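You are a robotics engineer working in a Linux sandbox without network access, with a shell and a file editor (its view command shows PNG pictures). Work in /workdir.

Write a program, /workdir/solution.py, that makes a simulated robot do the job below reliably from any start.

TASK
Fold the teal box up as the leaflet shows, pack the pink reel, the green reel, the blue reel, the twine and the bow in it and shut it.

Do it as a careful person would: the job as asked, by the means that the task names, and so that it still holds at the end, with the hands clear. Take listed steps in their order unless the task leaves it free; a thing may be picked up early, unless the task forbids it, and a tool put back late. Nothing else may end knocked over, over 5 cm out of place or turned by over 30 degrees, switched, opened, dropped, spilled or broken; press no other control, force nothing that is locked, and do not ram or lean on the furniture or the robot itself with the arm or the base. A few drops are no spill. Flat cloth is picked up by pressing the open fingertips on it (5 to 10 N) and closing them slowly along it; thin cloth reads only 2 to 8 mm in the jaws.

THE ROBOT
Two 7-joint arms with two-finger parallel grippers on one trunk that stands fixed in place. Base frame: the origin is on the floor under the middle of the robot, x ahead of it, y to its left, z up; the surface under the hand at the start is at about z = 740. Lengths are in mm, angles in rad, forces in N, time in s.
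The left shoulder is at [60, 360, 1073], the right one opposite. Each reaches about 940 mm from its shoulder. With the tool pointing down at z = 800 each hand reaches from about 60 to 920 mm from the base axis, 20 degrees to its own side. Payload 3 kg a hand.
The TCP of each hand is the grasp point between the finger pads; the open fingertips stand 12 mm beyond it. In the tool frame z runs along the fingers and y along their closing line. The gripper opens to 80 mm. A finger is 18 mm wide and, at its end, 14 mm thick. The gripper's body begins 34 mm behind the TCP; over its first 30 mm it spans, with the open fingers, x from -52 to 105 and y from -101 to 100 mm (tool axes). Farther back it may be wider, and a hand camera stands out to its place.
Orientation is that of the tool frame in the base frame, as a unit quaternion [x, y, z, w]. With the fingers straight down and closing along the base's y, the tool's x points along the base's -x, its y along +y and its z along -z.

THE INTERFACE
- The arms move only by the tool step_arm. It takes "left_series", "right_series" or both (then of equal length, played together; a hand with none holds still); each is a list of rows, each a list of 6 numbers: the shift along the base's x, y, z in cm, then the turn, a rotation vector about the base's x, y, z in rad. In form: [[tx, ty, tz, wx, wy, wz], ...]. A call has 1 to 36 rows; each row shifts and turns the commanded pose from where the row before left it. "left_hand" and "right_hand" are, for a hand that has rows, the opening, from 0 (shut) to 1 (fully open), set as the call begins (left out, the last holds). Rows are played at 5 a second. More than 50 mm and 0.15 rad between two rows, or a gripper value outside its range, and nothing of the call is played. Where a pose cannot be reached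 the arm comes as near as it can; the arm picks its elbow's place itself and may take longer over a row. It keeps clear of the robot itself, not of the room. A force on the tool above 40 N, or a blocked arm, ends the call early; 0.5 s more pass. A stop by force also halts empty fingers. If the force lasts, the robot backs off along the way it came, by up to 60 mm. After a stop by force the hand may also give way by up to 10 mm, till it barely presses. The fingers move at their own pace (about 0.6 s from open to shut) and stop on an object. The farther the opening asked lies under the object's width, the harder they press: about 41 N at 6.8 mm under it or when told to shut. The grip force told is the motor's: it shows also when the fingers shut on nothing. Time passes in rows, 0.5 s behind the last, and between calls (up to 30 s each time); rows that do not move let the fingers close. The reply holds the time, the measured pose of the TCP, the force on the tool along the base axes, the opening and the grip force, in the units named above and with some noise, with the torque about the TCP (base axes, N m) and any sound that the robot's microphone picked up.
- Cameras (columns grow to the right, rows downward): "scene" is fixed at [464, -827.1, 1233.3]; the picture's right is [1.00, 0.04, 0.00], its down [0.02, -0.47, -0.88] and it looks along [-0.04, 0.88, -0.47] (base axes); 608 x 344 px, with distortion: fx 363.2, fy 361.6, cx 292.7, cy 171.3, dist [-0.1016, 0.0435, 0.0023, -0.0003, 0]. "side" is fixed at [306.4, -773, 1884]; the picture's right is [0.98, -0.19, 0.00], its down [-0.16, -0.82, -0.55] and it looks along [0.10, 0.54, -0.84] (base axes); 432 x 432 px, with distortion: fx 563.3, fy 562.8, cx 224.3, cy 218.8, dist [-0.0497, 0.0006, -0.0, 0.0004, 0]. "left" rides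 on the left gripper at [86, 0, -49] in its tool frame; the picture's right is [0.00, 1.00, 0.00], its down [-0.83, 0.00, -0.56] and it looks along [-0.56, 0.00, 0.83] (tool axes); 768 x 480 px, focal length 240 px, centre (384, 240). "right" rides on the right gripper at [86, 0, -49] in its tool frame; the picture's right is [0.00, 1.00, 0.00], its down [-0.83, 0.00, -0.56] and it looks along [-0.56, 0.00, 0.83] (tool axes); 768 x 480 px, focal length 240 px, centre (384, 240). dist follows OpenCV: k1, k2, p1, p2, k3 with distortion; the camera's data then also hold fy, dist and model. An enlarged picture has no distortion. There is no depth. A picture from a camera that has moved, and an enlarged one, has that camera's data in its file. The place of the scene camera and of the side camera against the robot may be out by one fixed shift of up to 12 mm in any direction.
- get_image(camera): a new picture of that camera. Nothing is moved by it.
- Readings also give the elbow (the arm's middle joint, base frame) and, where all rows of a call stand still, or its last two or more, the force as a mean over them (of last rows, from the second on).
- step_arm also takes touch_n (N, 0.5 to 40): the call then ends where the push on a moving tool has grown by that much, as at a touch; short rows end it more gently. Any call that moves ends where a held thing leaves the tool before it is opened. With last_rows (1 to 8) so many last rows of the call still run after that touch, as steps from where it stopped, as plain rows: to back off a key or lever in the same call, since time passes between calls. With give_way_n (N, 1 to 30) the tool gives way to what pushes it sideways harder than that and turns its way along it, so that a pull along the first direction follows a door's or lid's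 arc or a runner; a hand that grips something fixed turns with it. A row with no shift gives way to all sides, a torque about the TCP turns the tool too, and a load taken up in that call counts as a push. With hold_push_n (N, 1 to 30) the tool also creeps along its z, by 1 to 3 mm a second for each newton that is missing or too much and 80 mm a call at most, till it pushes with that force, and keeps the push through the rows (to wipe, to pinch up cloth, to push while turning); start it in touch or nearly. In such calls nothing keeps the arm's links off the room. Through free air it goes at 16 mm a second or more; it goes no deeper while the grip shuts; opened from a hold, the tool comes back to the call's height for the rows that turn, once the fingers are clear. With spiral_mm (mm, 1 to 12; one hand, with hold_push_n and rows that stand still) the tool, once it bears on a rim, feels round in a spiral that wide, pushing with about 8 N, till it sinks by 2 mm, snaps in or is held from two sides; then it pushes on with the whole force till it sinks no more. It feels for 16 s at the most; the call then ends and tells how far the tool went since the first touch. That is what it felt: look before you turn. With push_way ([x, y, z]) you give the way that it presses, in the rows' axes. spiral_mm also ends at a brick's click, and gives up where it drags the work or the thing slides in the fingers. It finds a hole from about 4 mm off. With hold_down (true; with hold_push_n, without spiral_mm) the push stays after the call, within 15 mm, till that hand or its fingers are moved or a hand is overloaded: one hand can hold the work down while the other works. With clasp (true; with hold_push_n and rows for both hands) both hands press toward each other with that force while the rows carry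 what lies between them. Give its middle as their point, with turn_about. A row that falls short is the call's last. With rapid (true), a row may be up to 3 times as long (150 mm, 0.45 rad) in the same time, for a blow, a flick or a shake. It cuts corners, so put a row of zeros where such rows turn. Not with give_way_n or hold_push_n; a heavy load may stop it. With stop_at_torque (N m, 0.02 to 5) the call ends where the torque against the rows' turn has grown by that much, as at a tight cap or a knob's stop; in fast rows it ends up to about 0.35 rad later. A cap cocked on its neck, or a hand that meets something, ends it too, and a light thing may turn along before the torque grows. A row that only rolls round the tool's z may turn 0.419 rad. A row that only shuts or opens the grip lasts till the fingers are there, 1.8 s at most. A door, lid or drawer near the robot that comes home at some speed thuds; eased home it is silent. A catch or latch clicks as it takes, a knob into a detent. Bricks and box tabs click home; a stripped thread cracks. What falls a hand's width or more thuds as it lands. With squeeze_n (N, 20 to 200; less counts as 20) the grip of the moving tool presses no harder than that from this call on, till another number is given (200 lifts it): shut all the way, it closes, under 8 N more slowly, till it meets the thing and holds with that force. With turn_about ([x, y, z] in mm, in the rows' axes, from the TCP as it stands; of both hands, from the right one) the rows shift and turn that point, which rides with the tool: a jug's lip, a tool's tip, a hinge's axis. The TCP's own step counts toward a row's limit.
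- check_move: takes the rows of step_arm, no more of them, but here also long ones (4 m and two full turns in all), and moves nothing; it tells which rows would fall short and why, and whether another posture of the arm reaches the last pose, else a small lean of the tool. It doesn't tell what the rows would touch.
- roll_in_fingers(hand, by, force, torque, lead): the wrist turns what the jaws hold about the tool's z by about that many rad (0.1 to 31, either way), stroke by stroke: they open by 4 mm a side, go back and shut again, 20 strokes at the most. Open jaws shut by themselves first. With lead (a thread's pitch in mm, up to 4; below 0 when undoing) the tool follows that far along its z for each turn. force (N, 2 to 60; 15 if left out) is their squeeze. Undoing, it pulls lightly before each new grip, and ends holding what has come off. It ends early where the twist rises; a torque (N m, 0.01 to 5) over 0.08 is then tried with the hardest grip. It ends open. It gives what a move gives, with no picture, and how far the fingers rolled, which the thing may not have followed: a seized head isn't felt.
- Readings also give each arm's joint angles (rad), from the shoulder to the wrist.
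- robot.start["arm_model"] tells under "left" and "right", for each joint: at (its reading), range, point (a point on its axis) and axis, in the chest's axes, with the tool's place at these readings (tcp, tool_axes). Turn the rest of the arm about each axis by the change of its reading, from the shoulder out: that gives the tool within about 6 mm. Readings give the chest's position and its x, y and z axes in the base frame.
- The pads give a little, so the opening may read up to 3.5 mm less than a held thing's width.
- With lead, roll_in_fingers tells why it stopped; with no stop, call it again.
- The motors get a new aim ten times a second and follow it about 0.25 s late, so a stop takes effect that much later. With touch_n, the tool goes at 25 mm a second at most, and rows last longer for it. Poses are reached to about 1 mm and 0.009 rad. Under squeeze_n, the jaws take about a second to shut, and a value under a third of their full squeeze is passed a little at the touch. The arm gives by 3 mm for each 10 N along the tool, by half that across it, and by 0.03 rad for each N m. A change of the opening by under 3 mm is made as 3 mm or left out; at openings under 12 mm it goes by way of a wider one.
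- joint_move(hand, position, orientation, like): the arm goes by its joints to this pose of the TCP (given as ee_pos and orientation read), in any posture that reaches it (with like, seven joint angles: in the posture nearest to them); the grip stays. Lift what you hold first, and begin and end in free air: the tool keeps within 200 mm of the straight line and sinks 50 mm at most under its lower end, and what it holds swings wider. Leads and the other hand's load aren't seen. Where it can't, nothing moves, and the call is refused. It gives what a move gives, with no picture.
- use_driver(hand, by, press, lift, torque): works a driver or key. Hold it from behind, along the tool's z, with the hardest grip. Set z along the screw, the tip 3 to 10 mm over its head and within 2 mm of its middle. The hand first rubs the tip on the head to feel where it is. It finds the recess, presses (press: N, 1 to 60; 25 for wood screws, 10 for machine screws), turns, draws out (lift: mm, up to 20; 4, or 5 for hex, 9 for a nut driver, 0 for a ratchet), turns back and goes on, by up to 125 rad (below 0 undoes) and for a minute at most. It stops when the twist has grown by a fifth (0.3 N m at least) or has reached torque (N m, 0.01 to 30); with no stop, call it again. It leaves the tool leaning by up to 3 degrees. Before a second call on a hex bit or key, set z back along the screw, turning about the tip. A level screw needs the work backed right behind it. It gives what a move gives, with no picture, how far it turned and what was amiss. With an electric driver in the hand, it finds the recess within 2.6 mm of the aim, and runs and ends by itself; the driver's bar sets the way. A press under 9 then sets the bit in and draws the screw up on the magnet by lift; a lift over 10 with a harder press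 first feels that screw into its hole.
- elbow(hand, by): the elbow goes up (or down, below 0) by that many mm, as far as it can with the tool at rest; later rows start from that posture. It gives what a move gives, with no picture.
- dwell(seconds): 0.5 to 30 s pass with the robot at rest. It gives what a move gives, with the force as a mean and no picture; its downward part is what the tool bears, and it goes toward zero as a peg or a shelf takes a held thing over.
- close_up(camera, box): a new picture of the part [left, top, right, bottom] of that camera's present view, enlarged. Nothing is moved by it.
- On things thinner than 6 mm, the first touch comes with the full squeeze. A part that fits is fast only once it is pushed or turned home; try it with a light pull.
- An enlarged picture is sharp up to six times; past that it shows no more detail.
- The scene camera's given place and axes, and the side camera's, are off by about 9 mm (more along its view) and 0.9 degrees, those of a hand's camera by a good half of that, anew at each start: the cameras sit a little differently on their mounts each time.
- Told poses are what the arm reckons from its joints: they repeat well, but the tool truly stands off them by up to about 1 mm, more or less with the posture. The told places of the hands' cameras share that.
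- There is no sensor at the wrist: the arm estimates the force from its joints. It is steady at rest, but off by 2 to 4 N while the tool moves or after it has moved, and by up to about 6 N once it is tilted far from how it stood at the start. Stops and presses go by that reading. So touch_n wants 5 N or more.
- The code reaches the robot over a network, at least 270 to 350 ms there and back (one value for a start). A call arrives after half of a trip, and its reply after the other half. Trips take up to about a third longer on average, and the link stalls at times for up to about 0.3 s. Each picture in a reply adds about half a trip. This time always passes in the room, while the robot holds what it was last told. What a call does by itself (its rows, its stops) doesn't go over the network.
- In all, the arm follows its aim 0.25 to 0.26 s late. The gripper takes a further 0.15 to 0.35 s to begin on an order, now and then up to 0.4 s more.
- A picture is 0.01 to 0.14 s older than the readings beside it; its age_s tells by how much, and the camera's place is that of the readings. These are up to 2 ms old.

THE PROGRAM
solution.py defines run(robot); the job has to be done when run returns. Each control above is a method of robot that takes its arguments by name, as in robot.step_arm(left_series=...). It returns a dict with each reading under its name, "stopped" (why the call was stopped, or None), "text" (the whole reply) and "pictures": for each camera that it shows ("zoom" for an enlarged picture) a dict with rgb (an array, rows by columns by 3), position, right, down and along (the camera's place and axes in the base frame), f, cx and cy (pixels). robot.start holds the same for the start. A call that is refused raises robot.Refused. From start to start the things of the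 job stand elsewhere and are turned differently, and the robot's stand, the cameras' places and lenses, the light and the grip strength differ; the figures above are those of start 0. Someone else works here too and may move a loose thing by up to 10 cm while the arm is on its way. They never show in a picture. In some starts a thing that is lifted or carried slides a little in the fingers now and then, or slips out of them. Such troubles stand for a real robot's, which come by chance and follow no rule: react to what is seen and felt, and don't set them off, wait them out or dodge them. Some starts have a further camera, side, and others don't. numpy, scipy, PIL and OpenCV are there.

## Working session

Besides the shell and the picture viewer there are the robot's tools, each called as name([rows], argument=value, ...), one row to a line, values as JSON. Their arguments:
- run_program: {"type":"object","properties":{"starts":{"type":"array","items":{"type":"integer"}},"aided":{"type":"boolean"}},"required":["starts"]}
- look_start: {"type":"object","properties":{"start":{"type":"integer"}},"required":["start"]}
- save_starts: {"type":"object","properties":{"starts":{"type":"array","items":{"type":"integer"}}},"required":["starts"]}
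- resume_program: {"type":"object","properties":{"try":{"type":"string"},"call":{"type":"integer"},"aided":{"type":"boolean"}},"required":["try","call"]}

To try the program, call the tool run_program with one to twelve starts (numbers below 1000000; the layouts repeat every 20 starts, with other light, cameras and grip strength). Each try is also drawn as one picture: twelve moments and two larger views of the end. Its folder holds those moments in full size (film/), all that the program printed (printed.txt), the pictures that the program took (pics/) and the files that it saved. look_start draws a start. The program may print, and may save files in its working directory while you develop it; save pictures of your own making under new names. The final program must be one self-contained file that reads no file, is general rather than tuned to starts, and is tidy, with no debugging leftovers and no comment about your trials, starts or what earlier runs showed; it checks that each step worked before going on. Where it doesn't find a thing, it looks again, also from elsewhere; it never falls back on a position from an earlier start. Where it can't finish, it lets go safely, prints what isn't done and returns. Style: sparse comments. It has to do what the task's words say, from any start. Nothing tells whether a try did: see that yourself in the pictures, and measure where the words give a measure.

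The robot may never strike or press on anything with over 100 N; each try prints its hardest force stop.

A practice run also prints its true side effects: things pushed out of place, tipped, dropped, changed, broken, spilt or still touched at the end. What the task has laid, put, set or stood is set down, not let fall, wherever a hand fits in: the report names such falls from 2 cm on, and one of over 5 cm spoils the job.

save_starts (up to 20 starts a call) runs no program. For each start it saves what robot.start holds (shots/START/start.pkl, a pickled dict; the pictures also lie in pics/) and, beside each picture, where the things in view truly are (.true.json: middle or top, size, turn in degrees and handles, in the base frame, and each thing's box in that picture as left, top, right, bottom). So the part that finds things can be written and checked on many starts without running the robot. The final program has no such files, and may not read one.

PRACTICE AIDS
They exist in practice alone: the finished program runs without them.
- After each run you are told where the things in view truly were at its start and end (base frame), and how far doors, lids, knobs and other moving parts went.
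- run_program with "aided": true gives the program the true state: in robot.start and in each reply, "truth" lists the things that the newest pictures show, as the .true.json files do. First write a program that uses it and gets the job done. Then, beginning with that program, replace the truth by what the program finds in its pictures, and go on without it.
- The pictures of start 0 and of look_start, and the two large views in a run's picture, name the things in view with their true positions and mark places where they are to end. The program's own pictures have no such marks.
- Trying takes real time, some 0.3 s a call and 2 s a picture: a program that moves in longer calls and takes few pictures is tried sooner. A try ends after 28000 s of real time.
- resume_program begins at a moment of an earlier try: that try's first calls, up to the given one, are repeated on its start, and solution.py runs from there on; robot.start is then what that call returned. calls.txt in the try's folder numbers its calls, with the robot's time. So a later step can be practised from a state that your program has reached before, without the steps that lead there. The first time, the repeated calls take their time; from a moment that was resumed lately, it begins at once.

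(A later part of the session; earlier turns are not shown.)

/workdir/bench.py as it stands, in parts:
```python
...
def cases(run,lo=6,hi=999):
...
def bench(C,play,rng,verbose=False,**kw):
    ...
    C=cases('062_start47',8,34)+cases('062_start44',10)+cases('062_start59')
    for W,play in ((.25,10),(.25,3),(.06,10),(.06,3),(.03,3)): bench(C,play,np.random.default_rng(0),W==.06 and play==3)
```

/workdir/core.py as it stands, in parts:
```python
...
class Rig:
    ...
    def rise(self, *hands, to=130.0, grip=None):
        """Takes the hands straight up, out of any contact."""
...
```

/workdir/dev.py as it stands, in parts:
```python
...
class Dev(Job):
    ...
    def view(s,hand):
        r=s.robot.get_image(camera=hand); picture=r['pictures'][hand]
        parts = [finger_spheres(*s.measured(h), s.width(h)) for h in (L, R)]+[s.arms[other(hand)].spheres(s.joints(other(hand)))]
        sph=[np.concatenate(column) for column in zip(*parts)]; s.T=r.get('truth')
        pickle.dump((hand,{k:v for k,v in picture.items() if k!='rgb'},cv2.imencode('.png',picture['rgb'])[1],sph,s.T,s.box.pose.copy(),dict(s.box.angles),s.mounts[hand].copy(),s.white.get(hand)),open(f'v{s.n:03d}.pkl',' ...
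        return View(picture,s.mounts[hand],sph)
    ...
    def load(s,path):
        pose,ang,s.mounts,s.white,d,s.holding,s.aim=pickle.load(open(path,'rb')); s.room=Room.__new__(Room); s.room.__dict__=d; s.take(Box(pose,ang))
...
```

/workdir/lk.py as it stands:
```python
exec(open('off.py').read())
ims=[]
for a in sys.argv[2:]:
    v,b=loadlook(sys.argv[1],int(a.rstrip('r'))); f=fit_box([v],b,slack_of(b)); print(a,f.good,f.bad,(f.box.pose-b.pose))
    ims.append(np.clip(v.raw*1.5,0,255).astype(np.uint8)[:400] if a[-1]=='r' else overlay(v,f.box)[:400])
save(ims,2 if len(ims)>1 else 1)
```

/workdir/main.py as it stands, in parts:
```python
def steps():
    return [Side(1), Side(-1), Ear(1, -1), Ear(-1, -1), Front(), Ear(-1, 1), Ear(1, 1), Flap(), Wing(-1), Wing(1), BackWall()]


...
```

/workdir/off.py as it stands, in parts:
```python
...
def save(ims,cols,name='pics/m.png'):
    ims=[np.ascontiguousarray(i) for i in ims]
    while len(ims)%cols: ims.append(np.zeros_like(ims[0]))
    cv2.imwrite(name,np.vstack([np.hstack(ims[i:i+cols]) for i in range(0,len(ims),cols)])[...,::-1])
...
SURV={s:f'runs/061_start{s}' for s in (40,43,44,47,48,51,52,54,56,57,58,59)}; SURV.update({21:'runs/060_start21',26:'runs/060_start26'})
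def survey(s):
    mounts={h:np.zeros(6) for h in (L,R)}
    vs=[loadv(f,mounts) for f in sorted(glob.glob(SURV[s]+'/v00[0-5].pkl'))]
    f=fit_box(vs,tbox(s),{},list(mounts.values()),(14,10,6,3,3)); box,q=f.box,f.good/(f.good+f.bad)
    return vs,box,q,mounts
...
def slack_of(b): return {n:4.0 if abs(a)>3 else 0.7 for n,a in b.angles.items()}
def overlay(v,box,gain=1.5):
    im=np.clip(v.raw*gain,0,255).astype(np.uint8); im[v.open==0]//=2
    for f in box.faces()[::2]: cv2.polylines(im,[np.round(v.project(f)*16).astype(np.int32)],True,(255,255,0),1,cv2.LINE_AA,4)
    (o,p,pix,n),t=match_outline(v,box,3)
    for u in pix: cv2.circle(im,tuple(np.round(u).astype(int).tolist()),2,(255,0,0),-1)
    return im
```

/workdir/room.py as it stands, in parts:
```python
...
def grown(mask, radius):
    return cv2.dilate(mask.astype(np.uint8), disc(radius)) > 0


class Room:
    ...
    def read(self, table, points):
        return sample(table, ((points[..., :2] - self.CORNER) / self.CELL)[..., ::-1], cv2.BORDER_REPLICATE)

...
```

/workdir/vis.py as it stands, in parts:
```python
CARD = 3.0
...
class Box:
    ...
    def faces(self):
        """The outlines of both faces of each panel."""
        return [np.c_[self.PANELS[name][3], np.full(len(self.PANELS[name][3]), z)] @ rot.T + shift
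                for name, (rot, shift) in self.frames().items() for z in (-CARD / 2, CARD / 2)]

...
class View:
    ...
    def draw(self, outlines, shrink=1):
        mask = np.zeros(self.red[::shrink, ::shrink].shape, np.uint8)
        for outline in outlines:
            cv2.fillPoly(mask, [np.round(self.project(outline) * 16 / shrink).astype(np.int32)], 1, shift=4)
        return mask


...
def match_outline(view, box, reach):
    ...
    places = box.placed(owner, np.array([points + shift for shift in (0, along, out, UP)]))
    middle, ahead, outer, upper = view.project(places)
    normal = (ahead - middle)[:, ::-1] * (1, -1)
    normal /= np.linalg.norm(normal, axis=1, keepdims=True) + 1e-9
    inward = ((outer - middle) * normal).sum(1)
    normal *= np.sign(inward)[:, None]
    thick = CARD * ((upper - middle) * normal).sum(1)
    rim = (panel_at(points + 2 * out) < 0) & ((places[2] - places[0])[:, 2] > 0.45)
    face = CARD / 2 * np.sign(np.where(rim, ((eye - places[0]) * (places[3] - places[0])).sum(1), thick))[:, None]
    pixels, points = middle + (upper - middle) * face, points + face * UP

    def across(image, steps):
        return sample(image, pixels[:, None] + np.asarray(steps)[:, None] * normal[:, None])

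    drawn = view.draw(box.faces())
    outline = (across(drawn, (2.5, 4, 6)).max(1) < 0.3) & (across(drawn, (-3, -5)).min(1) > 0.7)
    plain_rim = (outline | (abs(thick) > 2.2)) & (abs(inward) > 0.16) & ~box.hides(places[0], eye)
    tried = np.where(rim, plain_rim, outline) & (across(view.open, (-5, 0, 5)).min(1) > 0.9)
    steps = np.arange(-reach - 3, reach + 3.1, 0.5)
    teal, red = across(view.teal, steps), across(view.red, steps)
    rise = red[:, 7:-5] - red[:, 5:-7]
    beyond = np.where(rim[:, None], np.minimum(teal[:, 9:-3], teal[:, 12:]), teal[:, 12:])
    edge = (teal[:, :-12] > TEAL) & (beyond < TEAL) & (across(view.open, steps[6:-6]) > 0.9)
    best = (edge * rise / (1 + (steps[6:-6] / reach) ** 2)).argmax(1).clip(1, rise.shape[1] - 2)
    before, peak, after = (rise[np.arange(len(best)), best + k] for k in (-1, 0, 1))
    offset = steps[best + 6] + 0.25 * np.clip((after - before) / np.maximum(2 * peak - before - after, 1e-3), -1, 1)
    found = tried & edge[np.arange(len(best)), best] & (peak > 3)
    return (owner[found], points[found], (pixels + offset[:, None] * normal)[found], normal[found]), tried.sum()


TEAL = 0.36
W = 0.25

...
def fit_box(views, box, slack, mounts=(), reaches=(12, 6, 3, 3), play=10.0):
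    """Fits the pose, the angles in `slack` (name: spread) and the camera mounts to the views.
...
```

```bash
cd /workdir; ls runs | tail -8; grep -n -A14 SLIDE runs/062_start*/log.txt | cut -c1-260 | head -70
```

```text
061_start54
061_start56
061_start57
061_start58
061_start59
062_start44
062_start47
062_start59
runs/062_start44/log.txt:10: SLIDE [537.3,-190.6,147.2] [524.0,-210.0,180.0]
runs/062_start44/log.txt-11-    t42 hover R[-45.0,184.1,129.0] e[-0.0,-0.9,-1.0] F[-1.2,-0.4,0.6] g80 
runs/062_start44/log.txt-12-  look v6 r moved[0.7,-1.1,0.0] err[-2.6,0.3,0.2]
runs/062_start44/log.txt-13-    t51 sink R[-44.4,185.0,22.0] e[0.6,-0.0,0.0] F[-0.8,-0.3,1.0] g80 
runs/062_start44/log.txt-14-    t54 touch R[-44.3,184.7,15.3] e[0.0,0.0,0.0] F[-0.3,-0.9,1.5] g80 touch
runs/062_start44/log.txt-15-    t57 slide R[-44.4,185.2,15.1] e[-0.1,0.5,-0.2] F[1.3,-0.7,8.9] g80 
runs/062_start44/log.txt-16-    t60 slide R[-43.8,185.1,126.8] e[0.5,0.4,-3.2] F[-1.6,-0.4,0.7] g80 
runs/062_start44/log.txt-17-  look v7 r moved[0.0,0.0,0.0] err[28.0,11.0,17.0]
runs/062_start44/log.txt-18-! t60 the box is not where it was @make_room/slide/slide
runs/062_start44/log.txt-19-    t62 let_go R[-43.9,184.5,189.8] e[-0.1,-0.6,-0.2] F[-1.4,-0.0,0.8] g80 
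runs/062_start44/log.txt-20-    t66 look_over L[-369.9,-199.6,349.9] e[0.1,0.4,-0.1] F[-2.2,-0.4,1.0] g80 R[-369.9,200.7,349.6] e[0.1,0.7,-0.4] F[-1.8,-0.0,0.5] g80 
runs/062_start44/log.txt-21-    t72 hover R[-31.1,56.5,129.9] e[-0.1,0.5,-0.1] F[-0.8,-1.3,0.7] g80 
runs/062_start44/log.txt-22-  look v10 r moved[-0.1,0.5,0.1] err[-1.4,0.5,-0.3]
runs/062_start44/log.txt-23-    t76 sink R[-30.8,56.0,22.1] e[0.2,-0.0,0.1] F[-1.1,-0.5,0.2] g80 
runs/062_start44/log.txt-24-    t79 touch R[-31.4,56.2,16.0] e[0.0,0.0,0.0] F[-0.9,-1.3,0.8] g80 touch
--
runs/062_start44/log.txt:76: SLIDE [550.9,-199.1,161.1] [540.0,-200.0,185.0]
runs/062_start44/log.txt-77-    t254 release R[16.6,151.8,120.8] e[-0.0,-0.6,-9.2] F[-0.7,-1.4,0.5] g80 
--
runs/062_start47/log.txt:10: SLIDE [538.1,-31.8,197.6] [532.0,-30.0,180.0]
runs/062_start47/log.txt-11-    t45 hover R[-45.9,184.3,130.3] e[-0.9,-0.7,0.3] F[1.5,1.5,-0.7] g80 
runs/062_start47/log.txt-12-  look v6 r moved[-0.6,0.1,-0.1] err[1.4,-0.8,0.6]
runs/062_start47/log.txt-13-    t56 sink R[-44.7,185.2,21.8] e[0.3,0.2,-0.2] F[1.1,1.6,-1.2] g80 
runs/062_start47/log.txt-14-    t58 touch R[-44.7,184.5,15.3] e[0.0,0.0,0.0] F[2.0,1.9,-0.5] g80 touch
runs/062_start47/log.txt-15-    t61 slide R[-47.7,184.4,15.0] e[-3.0,-0.1,-0.3] F[-3.7,-1.1,9.0] g80 
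runs/062_start47/log.txt-16-    t64 slide R[-45.4,185.2,126.1] e[-0.7,0.7,-3.9] F[-0.0,2.1,0.0] g80 
runs/062_start47/log.txt-17-  look v7 r moved[-12.7,-4.3,8.3] err[1.6,-1.0,0.3]
runs/062_start47/log.txt-18-    t69 hover R[-31.1,55.6,130.5] e[-0.1,-0.4,0.5] F[0.4,1.1,-0.1] g80 
runs/062_start47/log.txt-19-  look v8 r moved[1.2,-0.9,0.1] err[0.5,0.1,0.4]
runs/062_start47/log.txt-20-    t74 sink R[-31.8,56.2,21.8] e[-0.8,0.2,-0.2] F[1.0,1.6,1.7] g80 
runs/062_start47/log.txt-21-    t77 touch R[-31.5,56.2,15.7] e[0.0,0.0,0.0] F[0.2,2.0,1.6] g80 touch
runs/062_start47/log.txt-22-    t80 press R[-31.4,56.1,15.3] e[-3.7,-0.9,-0.4] F[-4.8,3.2,24.5] g80 
runs/062_start47/log.txt-23-    t86 hover L[153.6,-58.0,130.7] e[0.1,-0.0,0.7] F[0.8,-0.5,1.1] g0 r[-31.1,56.0,15.3] e[-3.4,-1.1,-0.4] F[-3.6,3.3,24.8] g80 
runs/062_start47/log.txt-24-  look v9 l moved[-0.9,1.1,-0.1] err[1.2,-1.1,0.3]
--
runs/062_start59/log.txt:29: SLIDE [435.2,-295.3,166.0] [380.0,-260.0,180.0]
runs/062_start59/log.txt-30-    t115 release R[-29.3,57.7,122.4] e[-0.2,1.1,-7.6] F[0.6,0.6,-1.4] g80 
```

```bash
cd /workdir; grep -v "^    t" runs/062_start47/log.txt | cut -c1-230; tail -32 runs/062_start47/log.txt | cut -c1-200
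```

```text
STEP 0 the near side t35 [538.1,-31.8,197.6]
 SLIDE [538.1,-31.8,197.6] [532.0,-30.0,180.0]
  look v6 r moved[-0.6,0.1,-0.1] err[1.4,-0.8,0.6]
  look v7 r moved[-12.7,-4.3,8.3] err[1.6,-1.0,0.3]
  look v8 r moved[1.2,-0.9,0.1] err[0.5,0.1,0.4]
  look v9 l moved[-0.9,1.1,-0.1] err[1.2,-1.1,0.3]
  look v10 l moved[0.3,0.3,-0.4] err[1.1,-0.3,-0.1] fe+=-35/-33 s+=86/87 be+=-35/-33
STEP 1 the far side t138 [519.9,-33.8,187.9]
  look v11 l moved[-2.3,-1.1,0.0] err[1.4,-0.3,-0.0] s+=86/90 fe+=-35/-34
  look v12 r moved[0.6,-1.3,-0.1] err[0.9,1.1,-0.2] s+=85/87 fe+=-35/-34
  look v13 r moved[-1.6,0.3,-1.1] err[0.2,-1.2,-0.3] s+=85/87 fe+=-35/-34 be-=-32/-33 s-=85/87 fe-=-32/-33
STEP 2 the near front ear t207 [516.7,-35.9,186.7]
  look v14 r moved[-0.6,0.3,-0.3] err[0.9,-0.5,-0.6] be+=-35/-34 be-=-32/-31 s+=85/90
  look v15 l moved[-0.6,0.1,0.2] err[1.4,-0.7,-0.3] be+=-35/-35 fe+=-35/-35 be-=-32/-32 s+=85/91
  look v16 l moved[0.7,-0.0,0.1] err[0.8,-0.6,-0.2] be+=-35/-35 fe+=93/93 be-=-32/-32
STEP 3 the far front ear t254 [516.2,-35.5,186.8]
  look v17 l moved[-0.0,-1.1,-0.1] err[0.9,0.5,-0.3] be+=-35/-35 fe-=-32/-31 be-=-32/-32 s+=81/81
  look v18 l moved[-0.1,0.6,-0.0] err[1.0,-0.1,-0.3] be+=-35/-35 fe-=92/93 be-=-32/-32
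STEP 4 the front wall t281 [516.0,-36.0,186.7]
  look v19 r moved[3.5,0.8,-1.3] err[-3.5,-0.4,-1.6] be+=-35/-35 s+=82/82 be-=-32/-30 fe-=92/91 fe+=93/93
  look v20 l moved[-3.2,-1.1,1.3] err[-0.2,0.4,-0.3] be+=-35/-35 s+=82/83 be-=-32/-30 s-=80/84
  look v21 l moved[-0.7,-1.5,-1.0] err[0.6,1.8,-0.3] be+=-35/-35 s+=82/84 inner=0/4 top=7/3 be-=-32/-30 s-=80/83
  look v22 l moved[-1.0,1.7,0.8] err[1.5,-0.0,0.5] be+=-35/-35 s+=82/84 fe+=93/93 be-=-32/-32 s-=80/84
  look v23 l moved[0.0,0.0,0.0] err[1.5,-0.0,0.5] be+=-35/-35 s+=87/84 fe-=92/91 s-=80/84 be-=-32/-32 fe+=93/93
! t354 the box is not where it was @do/nudge_side/come_down
  look v26 r moved[-0.5,0.8,-0.0] err[1.4,-1.8,0.4] be+=-35/-34 s+=87/80 be-=-32/-31 s-=80/82 fe+=93/93 fe-=92/94
  look v27 l moved[0.1,-0.1,-0.1] err[1.4,-0.7,0.3] be+=-35/-32 s+=87/82 fe+=93/93 be-=-32/-33 s-=80/85
  look v28 l moved[0.0,0.0,0.0] err[1.4,-0.7,0.3] be+=-35/-32 s+=87/82 fe-=92/94 s-=80/85 be-=-32/-33 fe+=93/93
! t402 the box is not where it was @do/nudge_side/come_down
  look v31 r moved[-0.5,0.4,-0.0] err[1.1,-1.1,0.3] be+=-35/-32 s+=87/80 be-=-32/-31 s-=80/81 fe+=93/93 fe-=92/95
  look v32 l moved[0.2,-0.3,0.0] err[1.0,-0.7,0.4] be+=-35/-31 s+=87/82 fe+=93/93 be-=-32/-32 s-=80/84 front=17/18
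  look v33 l moved[0.0,0.0,0.0] err[1.0,-0.7,0.4] be+=-35/-31 s+=87/82 fe-=92/95 s-=80/84 be-=-32/-32 fe+=93/93
! t450 the box is not where it was @do/nudge_side/come_down
  look v36 r moved[-0.1,0.4,-0.0] err[1.1,-1.5,0.3] be+=-35/-31 s+=87/79 be-=-32/-32 s-=80/81 fe+=93/93 fe-=92/95
  look v37 l moved[0.1,-0.3,0.0] err[1.1,-0.2,0.3] be+=-35/-31 s+=87/81 fe+=93/93 be-=-32/-33 s-=80/85
  look v38 l moved[0.0,0.0,0.0] err[1.1,-0.2,0.3] be+=-35/-31 s+=87/81 fe-=92/95 s-=80/85 be-=-32/-33 fe+=93/93
! t497 the box is not where it was @do/nudge_side/come_down
    t423 sink R[40.7,91.6,22.1] e[0.7,-0.4,0.1] F[1.4,0.7,1.2] g80 
    t426 touch R[40.6,92.0,15.4] e[0.0,0.0,0.0] F[0.6,1.3,1.9] g80 touch
    t429 press R[40.6,91.8,15.1] e[-1.9,0.0,-0.3] F[-1.2,5.0,19.4] g80 
    t433 hover L[129.3,-59.6,130.8] e[-0.7,0.4,0.8] F[0.6,0.1,1.5] g0 r[40.7,91.8,15.1] e[-1.8,0.0,-0.3] F[-0.7,4.9,20.1] g80 
  look v32 l moved[0.2,-0.3,0.0] err[1.0,-0.7,0.4] be+=-35/-31 s+=87/82 fe+=93/93 be-=-32/-32 s-=80/84 front=17/18
    t439 sink L[130.2,-60.2,49.4] e[0.2,-0.2,0.4] F[-0.4,-0.5,1.5] g0 r[40.8,91.4,15.1] e[-1.8,-0.1,-0.3] F[-1.0,4.9,19.1] g80 
    t441 nudge_side L[99.7,-60.6,48.9] e[-0.3,-0.6,-0.1] F[0.1,0.7,0.6] g0 r[40.8,91.4,15.1] e[-1.8,-0.1,-0.3] F[-1.2,4.8,19.3] g80 
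    t443 nudge_side L[129.2,-60.5,49.3] e[-0.8,-0.5,0.3] F[-0.7,1.2,-0.6] g0 r[40.8,91.4,15.1] e[-1.8,-0.1,-0.3] F[-1.0,4.6,19.4] g80 
    t446 nudge_side L[130.1,-60.8,129.8] e[0.1,-0.8,-0.2] F[-0.2,0.6,1.0] g0 r[40.8,91.4,15.1] e[-1.8,-0.1,-0.3] F[-1.3,4.6,18.2] g80 
    t448 hover L[-129.9,-60.0,129.3] e[0.1,0.0,-0.7] F[1.2,0.3,0.8] g0 r[40.8,91.4,15.1] e[-1.8,-0.1,-0.3] F[-1.4,4.6,19.1] g80 
  look v33 l moved[0.0,0.0,0.0] err[1.0,-0.7,0.4] be+=-35/-31 s+=87/82 fe-=92/95 s-=80/84 be-=-32/-32 fe+=93/93
! t450 the box is not where it was @do/nudge_side/come_down
    t453 let_go L[-129.5,-65.2,190.7] e[-0.1,-0.3,0.7] F[-0.5,0.7,-0.3] g0 r[40.9,91.3,15.1] e[-1.7,-0.2,-0.3] F[-1.0,5.0,19.5] g80 
    t456 let_go R[43.2,91.1,183.1] e[2.1,-0.1,-6.9] F[1.4,0.7,2.2] g80 
    t460 look_over L[-370.5,-199.3,349.8] e[-0.5,0.7,-0.2] F[0.6,-1.3,2.6] g80 R[-370.4,200.0,350.2] e[-0.4,-0.0,0.2] F[0.6,1.4,-0.4] g80 
    t466 hover R[40.2,92.0,129.9] e[0.2,0.0,-0.1] F[0.9,0.7,-0.4] g80 
  look v36 r moved[-0.1,0.4,-0.0] err[1.1,-1.5,0.3] be+=-35/-31 s+=87/79 be-=-32/-32 s-=80/81 fe+=93/93 fe-=92/95
    t472 sink R[39.7,91.1,21.7] e[-0.3,-0.9,-0.3] F[-2.0,0.5,2.2] g80 
    t474 touch R[39.2,91.4,15.3] e[0.0,0.0,0.0] F[-1.3,0.2,2.7] g80 touch
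    t478 press R[39.3,91.3,15.0] e[-1.8,0.1,-0.3] F[-3.0,3.2,20.7] g80 
    t481 hover L[130.3,-59.0,130.1] e[0.3,1.0,0.1] F[-0.1,1.0,0.4] g0 r[39.3,91.3,15.0] e[-1.8,0.1,-0.3] F[-1.9,1.8,22.1] g80 
  look v37 l moved[0.1,-0.3,0.0] err[1.1,-0.2,0.3] be+=-35/-31 s+=87/81 fe+=93/93 be-=-32/-33 s-=80/85
    t486 sink L[130.1,-59.9,48.7] e[0.1,0.1,-0.3] F[1.4,0.5,2.0] g0 r[39.5,90.9,15.0] e[-1.8,0.1,-0.3] F[-2.5,1.4,20.5] g80 
    t489 nudge_side L[99.3,-60.1,48.3] e[-0.7,-0.1,-0.7] F[1.1,-0.2,0.6] g0 r[39.5,90.9,15.0] e[-1.8,0.1,-0.3] F[-2.4,1.4,20.4] g80 
    t491 nudge_side L[129.1,-60.3,48.8] e[-0.9,-0.3,-0.2] F[-0.9,-1.3,0.4] g0 r[39.5,90.9,15.0] e[-1.8,0.1,-0.3] F[-2.6,1.2,20.9] g80 
    t494 nudge_side L[130.1,-59.7,129.5] e[0.1,0.3,-0.5] F[0.5,1.0,-0.2] g0 r[39.5,90.8,15.0] e[-1.8,0.0,-0.3] F[-2.3,1.8,20.7] g80 
    t496 hover L[-130.0,-60.4,129.3] e[-0.0,-0.4,-0.7] F[0.5,-0.4,0.5] g0 r[39.5,90.8,15.0] e[-1.8,0.0,-0.3] F[-3.8,2.9,17.5] g80 
  look v38 l moved[0.0,0.0,0.0] err[1.1,-0.2,0.3] be+=-35/-31 s+=87/81 fe-=92/95 s-=80/85 be-=-32/-33 fe+=93/93
! t497 the box is not where it was @do/nudge_side/come_down
    t500 let_go L[-129.6,-65.1,190.6] e[0.0,0.7,0.6] F[-0.9,0.4,0.8] g0 r[39.5,90.8,15.0] e[-1.8,0.0,-0.3] F[-2.4,1.3,20.8] g80 
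    t503 let_go R[41.7,90.9,183.5] e[2.3,0.1,-6.5] F[-0.6,2.2,-0.5] g80 
    t508 look_over L[-369.6,-200.0,349.4] e[0.4,-0.0,-0.6] F[1.8,0.3,1.7] g80 R[-369.9,200.4,350.1] e[0.1,0.4,0.1] F[-0.7,1.5,0.0] g80 
```

```bash
cd /workdir; sed -i 's/^W = 0.25/W = 0.06/' vis.py; python3 lk.py 062_start47 19 21 23 22
```

```text
19 172 108 [ 3.47  0.6  -1.23]
21 73 59 [-0.59 -1.73 -0.59]
23 114 58 [ 0.5  -1.36 -0.03]
22 169 8 [-0.69  1.14  0.89]
```

View /workdir/pics/m.png

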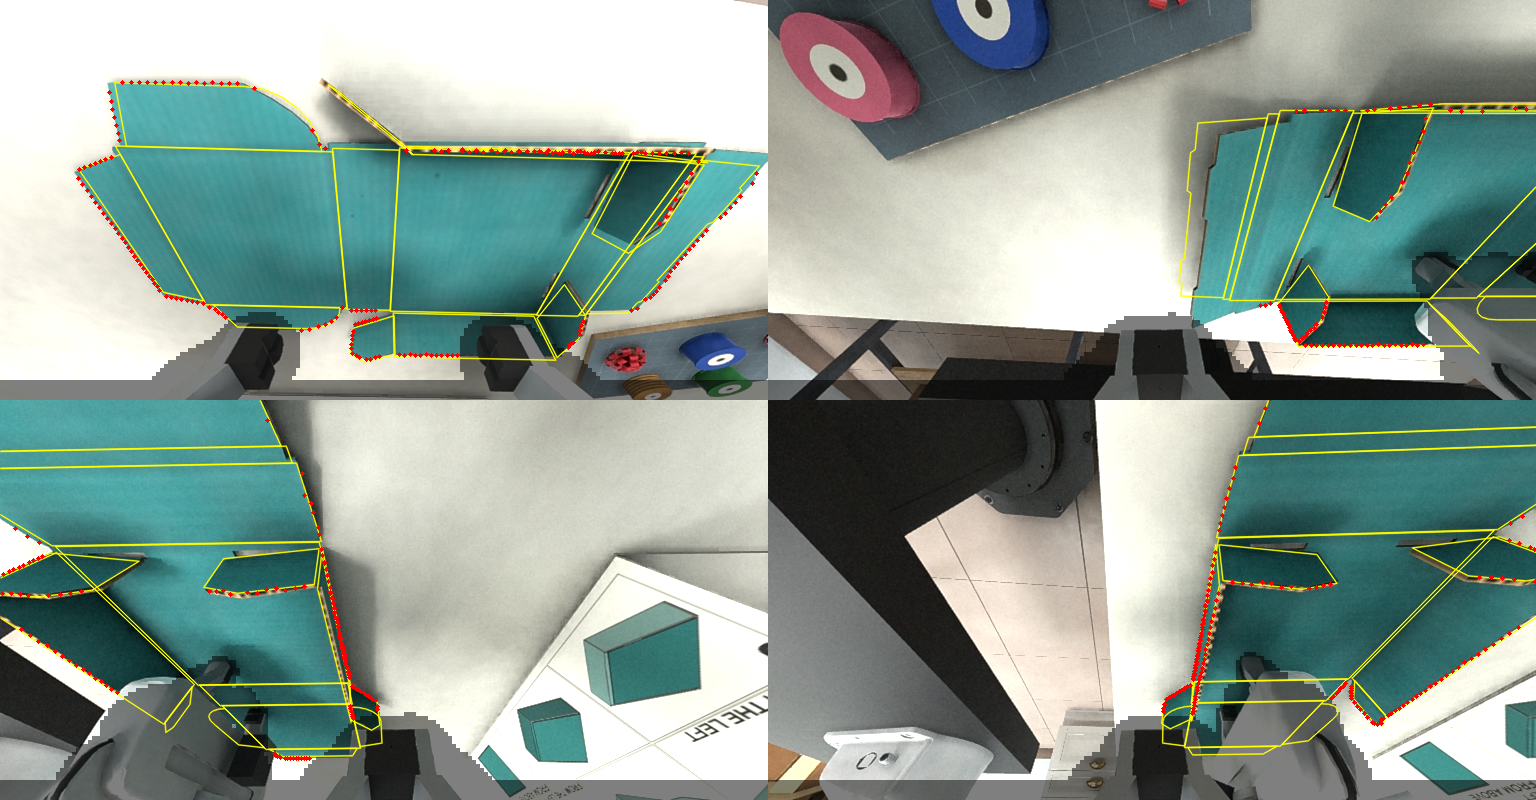

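```bash
cd /workdir; python3 - <<'E'
s=open('vis.py').read()
s=s.replace("""    face = CARD / 2 * np.sign(np.where(rim, ((eye - places[0]) * (places[3] - places[0])).sum(1), thick))[:, None]
""","""    facing = ((eye - places[0]) * (places[3] - places[0])).sum(1) / np.linalg.norm(eye - places[0], axis=1)
    face = CARD / 2 * np.sign(np.where(rim, facing, thick))[:, None]
""")
s=s.replace("(abs(inward) > 0.16) &","(abs(facing) > FC) &").replace("W = 0.06","W = 0.06\nFC = 0.2")
open('vis.py','w').write(s)
s=open('bench.py').read()
s=s[:s.index("    for W,play")]+"    for FC in (0.08,0.14,0.2,0.28): bench(C,10,np.random.default_rng(0),FC==.2)\n"
open('bench.py','w').write(s)
E
time python3 bench.py
```

```text
rms [1.86 0.94 0.41] max [8.05 2.58 1.55] share [0.45 0.75 0.91] front ear:-0.4±2.1 side:-0.7±1.5 back ear:0.5±2.9 top:4.1±0.0 front:1.2±0.0
rms [1.85 0.96 0.41] max [8.04 2.68 1.55] share [0.52 0.75 0.91] front ear:-0.4±2.2 side:-0.5±2.0 back ear:0.4±2.9 top:4.1±0.0 front:1.2±0.0
   19 [-3.4   0.03 -1.55] 155 98
   21 [0.89 2.6  0.25] 65 57
   28 [ 6.05  4.14 -2.17] 62 76
   33 [8.04 2.68 0.19] 80 64
rms [2.11 1.18 0.55] max [8.04 4.14 2.17] share [0.45 0.64 0.92] front ear:-0.4±2.1 side:-0.3±2.1 back ear:0.5±2.9 top:4.1±0.0 front:1.3±0.0
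rms [2.12 1.2  0.55] max [8.04 4.14 2.17] share [0.45 0.65 0.91] front ear:-0.5±2.2 side:-0.4±2.3 back ear:0.5±2.9 top:4.1±0.0 front:1.2±0.0
real	0m7.463s
user	0m7.330s
sys	0m0.317s
```

```bash
cd /workdir; cat > t7.py <<'E'
exec(open('bench.py').read().split("if __name__")[0])
C={c[0]:c for c in cases('062_start47',8,34)}
ims=[]
for n in (19,33):
    _,v,b,ang=C[n]; print(n,{k:round(a) for k,a in b.angles.items() if abs(a)>1},ang)
    ims.append(overlay(v,b)[:400]); f=fit_box([v],b,slack_of(b)); ims.append(overlay(v,f.box)[:400]); print(f.box.pose-b.pose,f.good,f.bad,{k:round(a) for k,a in f.box.angles.items() if abs(a)>1})
save(ims,2)
E
python3 t7.py
```

```text
19 {('side', 1): 82, ('front ear', 1): 93, ('back ear', 1): -35, ('side', -1): 85, ('front ear', -1): 92, ('back ear', -1): -32} {('back ear', 1): -35.1, 'back': -0.0, ('side', 1): 81.5, 'lid': 0.0, ('back ear', -1): -31.7, ('front ear', -1): 92.2, ('front ear', 1): 93.1, ('wing', 1): 0.1, 'top': -0.0}
[ 3.54  0.63 -1.55] 159 87 {('side', 1): 82, ('front ear', 1): 94, ('back ear', 1): -35, ('side', -1): 84, ('front ear', -1): 90, ('back ear', -1): -32}
33 {'front': 17, 'top': 7, ('side', 1): 87, ('front ear', 1): 93, ('back ear', 1): -35, ('side', -1): 80, ('front ear', -1): 92, ('back ear', -1): -32} {'back': -0.0, ('back ear', 1): -35.1, ('side', 1): 86.9, ('front ear', -1): 92.1, 'lid': 0.0, ('side', -1): 80.4, ('wing', 1): 0.1, ('back ear', -1): -31.7, ('front ear', 1): 93.0}
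[-7.73 -2.71  0.72] 78 64 {'front': 17, 'top': 7, ('side', 1): 89, ('front ear', 1): 94, ('back ear', 1): -35, ('side', -1): 80, ('front ear', -1): 92, ('back ear', -1): -33}
```

View /workdir/pics/m.png

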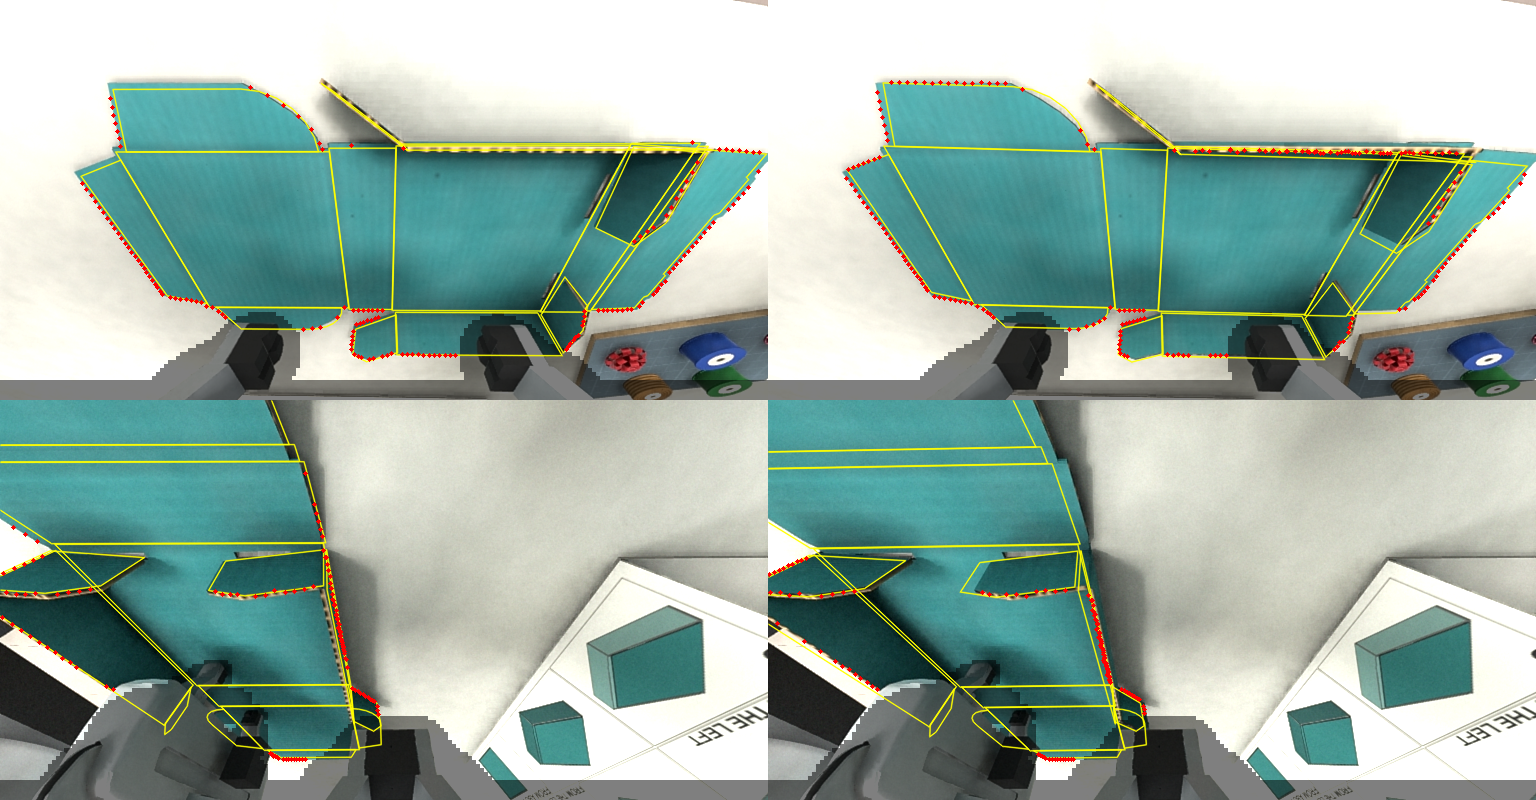

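```bash
cd /workdir; grep -n -B4 -A2 "look v19" runs/062_start47/log.txt | cut -c1-200; cat > t7.py <<'E'
exec(open('bench.py').read().split("if __name__")[0])
C={c[0]:c for c in cases('062_start47',8,38)}
for n in (14,19,26,31,36):
    _,v,b,ang=C[n]; f=fit_box([v],b,slack_of(b)); print(n,v.told[0],f.box.pose-b.pose,f.good,f.bad,[ (t['centre'],{k:t[k] for k in t if 'tilt' in k or 'lean' in k}) for t in v.truth if t['name']=='teal box'])
    cam=pickle.load(open(f'runs/062_start47/v{n:03d}.pkl','rb'))[1]; print(cam.get('age_s'),list(cam))
E
python3 t7.py; grep -n "" runs/062_start47/calls.txt | sed -n '95,135p' | cut -c1-120
```

```text
80-STEP 4 the front wall t281 [516.0,-36.0,186.7]
81-    t284 release R[18.4,150.9,120.6] e[1.0,0.8,-9.4] F[0.2,-0.0,-0.3] g80 
82-    t286 stand_by L[-0.4,-137.6,189.4] e[-0.4,0.4,-0.6] F[-0.2,0.4,0.5] g0 
83-    t287 hover R[38.8,91.0,129.9] e[-1.2,-1.0,-0.1] F[-0.2,1.5,-0.2] g80 
84:  look v19 r moved[3.5,0.8,-1.3] err[-3.5,-0.4,-1.6] be+=-35/-35 s+=82/82 be-=-32/-30 fe-=92/91 fe+=93/93
85-    t291 sink R[39.7,91.5,21.8] e[-0.3,-0.5,-0.2] F[-0.6,1.7,1.3] g80 
86-    t294 touch R[39.2,91.0,15.4] e[0.0,0.0,0.0] F[0.5,1.7,1.7] g80 touch
14 [ 434.  -196.   917.9] [-1.5   0.09 -0.4 ] 185 17 [([517.0, -36.0, 742.0], {'tilt': 0})]
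0.132 ['position', 'right', 'down', 'along', 'f', 'cx', 'cy', 'age_s']
19 [ 402.1 -140.3  918.7] [ 3.54  0.63 -1.55] 159 87 [([516.0, -36.0, 742.0], {'tilt': 0})]
0.124 ['position', 'right', 'down', 'along', 'f', 'cx', 'cy', 'age_s']
26 [ 398.6 -140.4  919.9] [-1.43  1.12  0.4 ] 235 14 [([515.0, -37.0, 741.0], {'tilt': 0})]
0.105 ['position', 'right', 'down', 'along', 'f', 'cx', 'cy', 'age_s']
31 [ 399.1 -140.5  918.3] [-1.15  0.2   0.39] 238 12 [([514.0, -36.0, 742.0], {'tilt': 0})]
0.11 ['position', 'right', 'down', 'along', 'f', 'cx', 'cy', 'age_s']
36 [ 395.9 -140.1  918.9] [-1.23  0.9   0.3 ] 236 12 [([513.0, -36.0, 741.0], {'tilt': 0})]
0.103 ['position', 'right', 'down', 'along', 'f', 'cx', 'cy', 'age_s']
95:95 251.8 s step_arm
96:96 254.0 s step_arm
97:97 254.3 s get_image
98:98 256.9 s step_arm
99:99 258.3 s joint_move
100:100 258.7 s get_image
101:101 261.6 s step_arm
102:102 269.6 s step_arm
103:103 277.7 s step_arm
104:104 278.8 s step_arm
105:105 281.0 s step_arm
106:106 281.4 s get_image
107:107 284.2 s step_arm
108:108 285.8 s step_arm
109:109 287.3 s step_arm
110:110 287.6 s get_image
111:111 290.7 s step_arm
112:112 293.6 s step_arm
113:113 296.8 s step_arm
114:114 298.3 s joint_move
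115:115 301.9 s step_arm
116:116 303.4 s joint_move
117:117 303.8 s get_image
118:118 306.9 s step_arm
119:119 311.3 s step_arm
120:120 313.6 s step_arm
121:121 316.3 s step_arm
122:122 318.4 s step_arm
123:123 326.4 s step_arm
124:124 327.7 s step_arm
125:125 331.0 s step_arm
126:126 333.2 s step_arm
127:127 333.6 s get_image
128:128 337.5 s step_arm
129:129 339.3 s joint_move
130:130 339.7 s get_image
131:131 342.6 s step_arm
132:132 345.3 s step_arm
133:133 347.5 s step_arm
134:134 349.8 s step_arm
135:135 352.4 s step_arm
```

```bash
cd /workdir; python3 - <<'E'
s=open('vis.py').read()
s=s.replace("""    best = (edge * rise / (1 + (steps[6:-6] / reach) ** 2)).argmax(1).clip(1, rise.shape[1] - 2)
""","""    summit = rise >= cv2.dilate(rise, np.ones((1, 7)))
    best = (edge * summit * np.minimum(rise, CAP) / (1 + (steps[6:-6] / reach) ** 2)).argmax(1).clip(1, rise.shape[1] - 2)
""").replace("FC = 0.2","FC = 0.14\nCAP=10")
open('vis.py','w').write(s)
s=open('bench.py').read()
s=s[:s.index("    for FC in")]+"    C=[c for c in C if c[0]!=19 or c[1].told[0][0]>403]\n    for FC,CAP in ((.14,999),(.14,20),(.14,10),(.14,5),(.08,10),(.2,10)): bench(C*2,10,np.random.default_rng(0),FC==.14 and CAP==10)\n"
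open('bench.py','w').write(s)
E
time python3 bench.py
```

```text
rms [1.13 0.78 0.32] max [2.08 2.25 1.06] share [0.43 0.64 0.87] front ear:-0.3±2.6 side:-0.4±1.6 back ear:0.2±2.8 top:0.1±1.5 front:0.5±0.7
rms [1.13 0.78 0.32] max [2.08 2.25 1.01] share [0.43 0.64 0.87] front ear:-0.3±2.6 side:-0.4±1.6 back ear:0.2±2.8 top:0.1±1.5 front:0.5±0.7
   21 [1.24 2.25 0.17] 68 59
   28 [1.2  0.91 0.23] 90 45
   33 [1.05 0.72 0.4 ] 80 62
   6 [0.32 0.7  0.36] 80 61
   21 [0.47 1.4  1.01] 53 70
   33 [0.76 0.75 0.29] 78 59
   6 [0.31 0.7  0.35] 81 60
rms [1.13 0.78 0.33] max [2.08 2.25 1.01] share [0.43 0.68 0.87] front ear:-0.3±2.5 side:-0.4±1.6 back ear:0.2±2.8 top:0.1±1.5 front:0.5±0.7
rms [1.13 0.78 0.32] max [2.08 2.25 1.01] share [0.45 0.63 0.87] front ear:-0.4±2.6 side:-0.4±1.6 back ear:0.2±2.8 top:0.1±1.5 front:0.5±0.9
rms [1.12 0.76 0.32] max [2.23 2.17 0.98] share [0.43 0.67 0.86] front ear:-0.4±2.5 side:-0.4±1.4 back ear:0.2±2.8 top:0.1±1.5 front:0.6±0.7
rms [1.14 0.79 0.33] max [2.07 2.25 1.01] share [0.43 0.65 0.87] front ear:-0.4±2.6 side:-0.3±1.6 back ear:0.2±2.8 top:0.1±1.5 front:0.6±0.8
real	0m20.611s
user	0m20.296s
sys	0m0.380s
```

```bash
cd /workdir; python3 - <<'E'
s=open('vis.py').read()
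s=s.replace("summit = rise >= cv2.dilate(rise, np.ones((1, 7)))","summit = rise >= cv2.dilate(rise, np.ones((1, SM)))").replace("CAP=10","CAP=10\nSM=7")
s=s.replace("    return (owner[found], points[found], (pixels","    view.dbg=pixels,tried,found,offset\n    return (owner[found], points[found], (pixels")
open('vis.py','w').write(s)
s=open('bench.py').read()
s=s[:s.index("    for FC,CAP in")]+"    for SM,CAP in ((1,999),(7,999),(7,10),(1,10),(3,10)): bench(C*4,10,np.random.default_rng(1))\n"
open('bench.py','w').write(s)
s=open('off.py').read()
s=s.replace("    for u in pix: cv2.circle(im,tuple(np.round(u).astype(int).tolist()),2,(255,0,0),-1)\n","    for u in pix: cv2.circle(im,tuple(np.round(u).astype(int).tolist()),2,(255,0,0),-1)\n    P,tr,fo,off=v.dbg\n    for u in P[tr&(~fo|(abs(off)>1.8))]: cv2.circle(im,tuple(np.round(u).astype(int).tolist()),3,(255,0,255),1)\n")
open('off.py','w').write(s)
E
time python3 bench.py; cat > t7.py <<'E'
exec(open('bench.py').read().split("if __name__")[0])
C={c[0]:c for c in cases('062_start47',8,34)}; C[6]=cases('062_start59')[0]
ims=[]
for n in (21,33,6,28):
    _,v,b,ang=C[n]; f=fit_box([v],b,slack_of(b)); ims.append(overlay(v,f.box)[:400]); print(f.box.pose-b.pose,f.good,f.bad)
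save(ims,2)
E
python3 t7.py
```

```text
rms [2.5  1.02 0.56] max [9.61 4.47 3.2 ] share [0.26 0.66 0.92] front ear:0.2±2.7 side:-0.4±2.2 back ear:0.1±2.5 top:-2.5±1.9 front:1.5±2.6
rms [1.4  0.82 0.43] max [9.22 3.03 2.96] share [0.23 0.63 0.88] front ear:0.1±2.8 side:-0.5±1.8 back ear:0.1±2.5 top:-2.5±1.9 front:1.7±2.8
rms [1.15 0.81 0.34] max [2.32 2.78 1.68] share [0.41 0.67 0.87] front ear:0.1±2.7 side:-0.5±1.8 back ear:0.1±2.5 top:-2.5±1.9 front:1.6±2.8
rms [1.41 0.78 0.32] max [7.83 2.89 1.36] share [0.5  0.82 0.94] front ear:0.1±2.8 side:-0.4±1.9 back ear:0.1±2.5 top:-2.5±1.9 front:1.5±2.6
rms [1.15 0.77 0.34] max [2.33 2.78 1.66] share [0.44 0.68 0.88] front ear:0.1±2.8 side:-0.5±1.8 back ear:0.1±2.5 top:-2.5±1.9 front:1.6±2.7
[-0.15 -1.49  0.55] 66 60
[-0.69 -0.74  0.35] 86 50
[-0.47 -0.61  0.36] 81 60
[-1.18 -0.83  0.31] 98 35
real	0m33.059s
user	0m32.793s
sys	0m0.327s
```

View /workdir/pics/m.png

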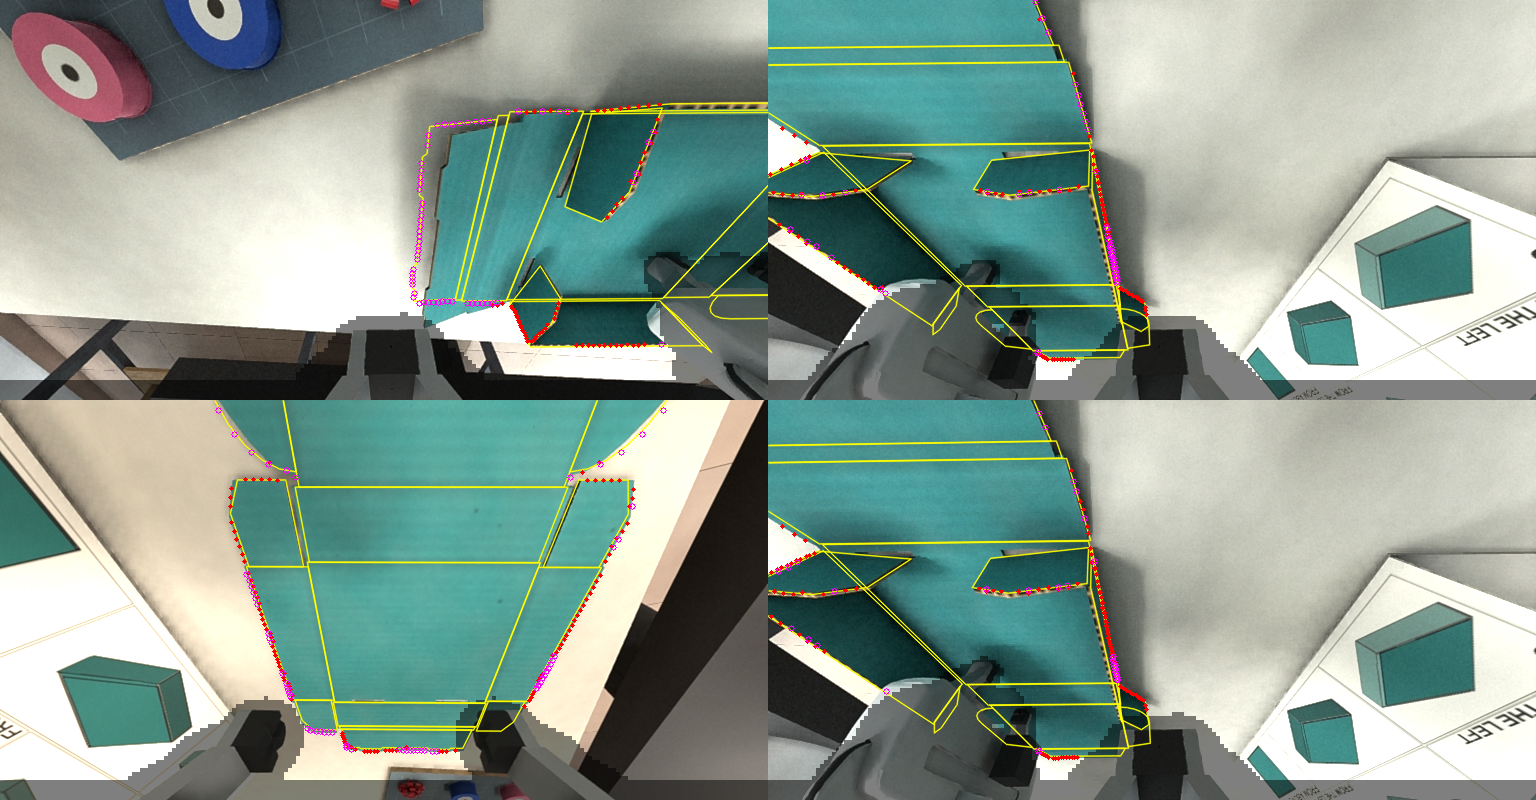

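```bash
cd /workdir; cat > t8.py <<'E'
exec(open('off.py').read())
ims=[]
for s in SURV:
    vs,box,q,m=survey(s); o=''
    for v in (vs[1],vs[3],vs[5]):
        d=v.draw(box.faces()); tab=np.median(v.rgb[grown(d,22)&~grown(d,8)&(v.open>0)],0); ins=v.rgb[~grown(d==0,4)&(v.open>0)]
        body=np.median(v.rgb[440:,250:520].reshape(-1,3),0)
        def teal(c): return np.percentile((np.minimum(c[:,1],c[:,2])-c[:,0])/(np.maximum(c[:,1],c[:,2])+4),5)
        o+=f' | tab{(tab/tab[1])[::2]} body{(body/body[1])[::2]} {body[1]:.0f} t{teal(ins):.2f}>{teal(ins/body*body[1]):.2f}'
    print(s,f'{q:.2f}',o); ims.append(vs[5].raw[::2,::2])
save(ims[:6],3)
E
python3 t8.py
```

```text
40 0.98  | tab[1.02 0.9 ] body[0.96 0.96] 141 t0.42>0.43 | tab[0.99 0.91] body[0.97 0.95] 86 t0.45>0.45 | tab[1.02 0.9 ] body[1.01 0.94] 126 t0.41>0.45
43 0.97  | tab[0.88 1.06] body[0.83 1.14] 177 t0.47>0.44 | tab[0.98 1.02] body[0.94 1.06] 135 t0.45>0.44 | tab[0.88 1.06] body[0.86 1.11] 133 t0.47>0.45
44 0.96  | tab[0.97 0.98] body[0.97 0.99] 129 t0.46>0.45 | tab[1.02 0.93] body[1.   0.96] 101 t0.47>0.45 | tab[0.98 0.98] body[0.93 1.05] 118 t0.46>0.44
47 0.99  | tab[1.01 0.94] body[1.02 0.95] 200 t0.45>0.44 | tab[1.   0.94] body[0.99 0.97] 144 t0.45>0.45 | tab[1.01 0.94] body[0.97 0.98] 175 t0.45>0.43
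48 0.96  | tab[1.05 0.89] body[1.04 0.92] 117 t0.39>0.45 | tab[0.87 1.02] body[0.86 1.05] 128 t0.49>0.45 | tab[1.04 0.9 ] body[1.   0.92] 117 t0.40>0.43
51 0.98  | tab[0.99 0.95] body[0.98 1.  ] 117 t0.46>0.45 | tab[0.97 0.94] body[0.96 0.98] 128 t0.48>0.45 | tab[0.99 0.96] body[0.96 1.  ] 129 t0.46>0.44
52 0.98  | tab[1.02 0.93] body[1.01 0.96] 97 t0.45>0.45 | tab[1.   0.92] body[1.   0.94] 101 t0.45>0.44 | tab[1.02 0.92] body[0.98 0.96] 108 t0.45>0.44
54 0.96  | tab[1.05 0.94] body[1.02 1.01] 163 t0.43>0.43 | tab[1.08 0.91] body[1.06 0.93] 133 t0.39>0.44 | tab[1.05 0.94] body[1.03 0.96] 144 t0.43>0.43
56 0.95  | tab[1.05 0.92] body[0.99 0.98] 163 t0.40>0.41 | tab[1.05 0.92] body[1.04 0.94] 142 t0.41>0.44 | tab[1.05 0.91] body[1.01 0.96] 142 t0.40>0.43
57 0.98  | tab[0.97 1.01] body[0.91 1.07] 165 t0.45>0.43 | tab[1.01 1.01] body[0.99 1.04] 130 t0.43>0.44 | tab[0.97 1.01] body[0.93 1.04] 133 t0.45>0.44
58 0.98  | tab[1.02 0.93] body[1.04 0.95] 123 t0.45>0.45 | tab[1.02 0.91] body[1.01 0.95] 103 t0.42>0.45 | tab[1.02 0.93] body[0.99 0.97] 119 t0.45>0.44
59 0.75  | tab[1.07 0.88] body[1.07 0.91] 114 t0.36>0.45 | tab[1.04 0.9 ] body[1.03 0.93] 131 t0.40>0.44 | tab[1.07 0.88] body[1.04 0.92] 136 t0.36>0.44
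21 0.97  | tab[1.02 0.91] body[1.02 0.95] 140 t0.41>0.46 | tab[0.99 0.93] body[0.98 0.96] 133 t0.46>0.44 | tab[1.02 0.91] body[1.   0.96] 133 t0.42>0.45
26 0.96  | tab[1.01 0.94] body[0.96 1.01] 136 t0.46>0.44 | tab[1.02 0.96] body[1.01 0.97] 124 t0.45>0.44 | tab[1.01 0.95] body[0.98 0.99] 115 t0.45>0.44
```

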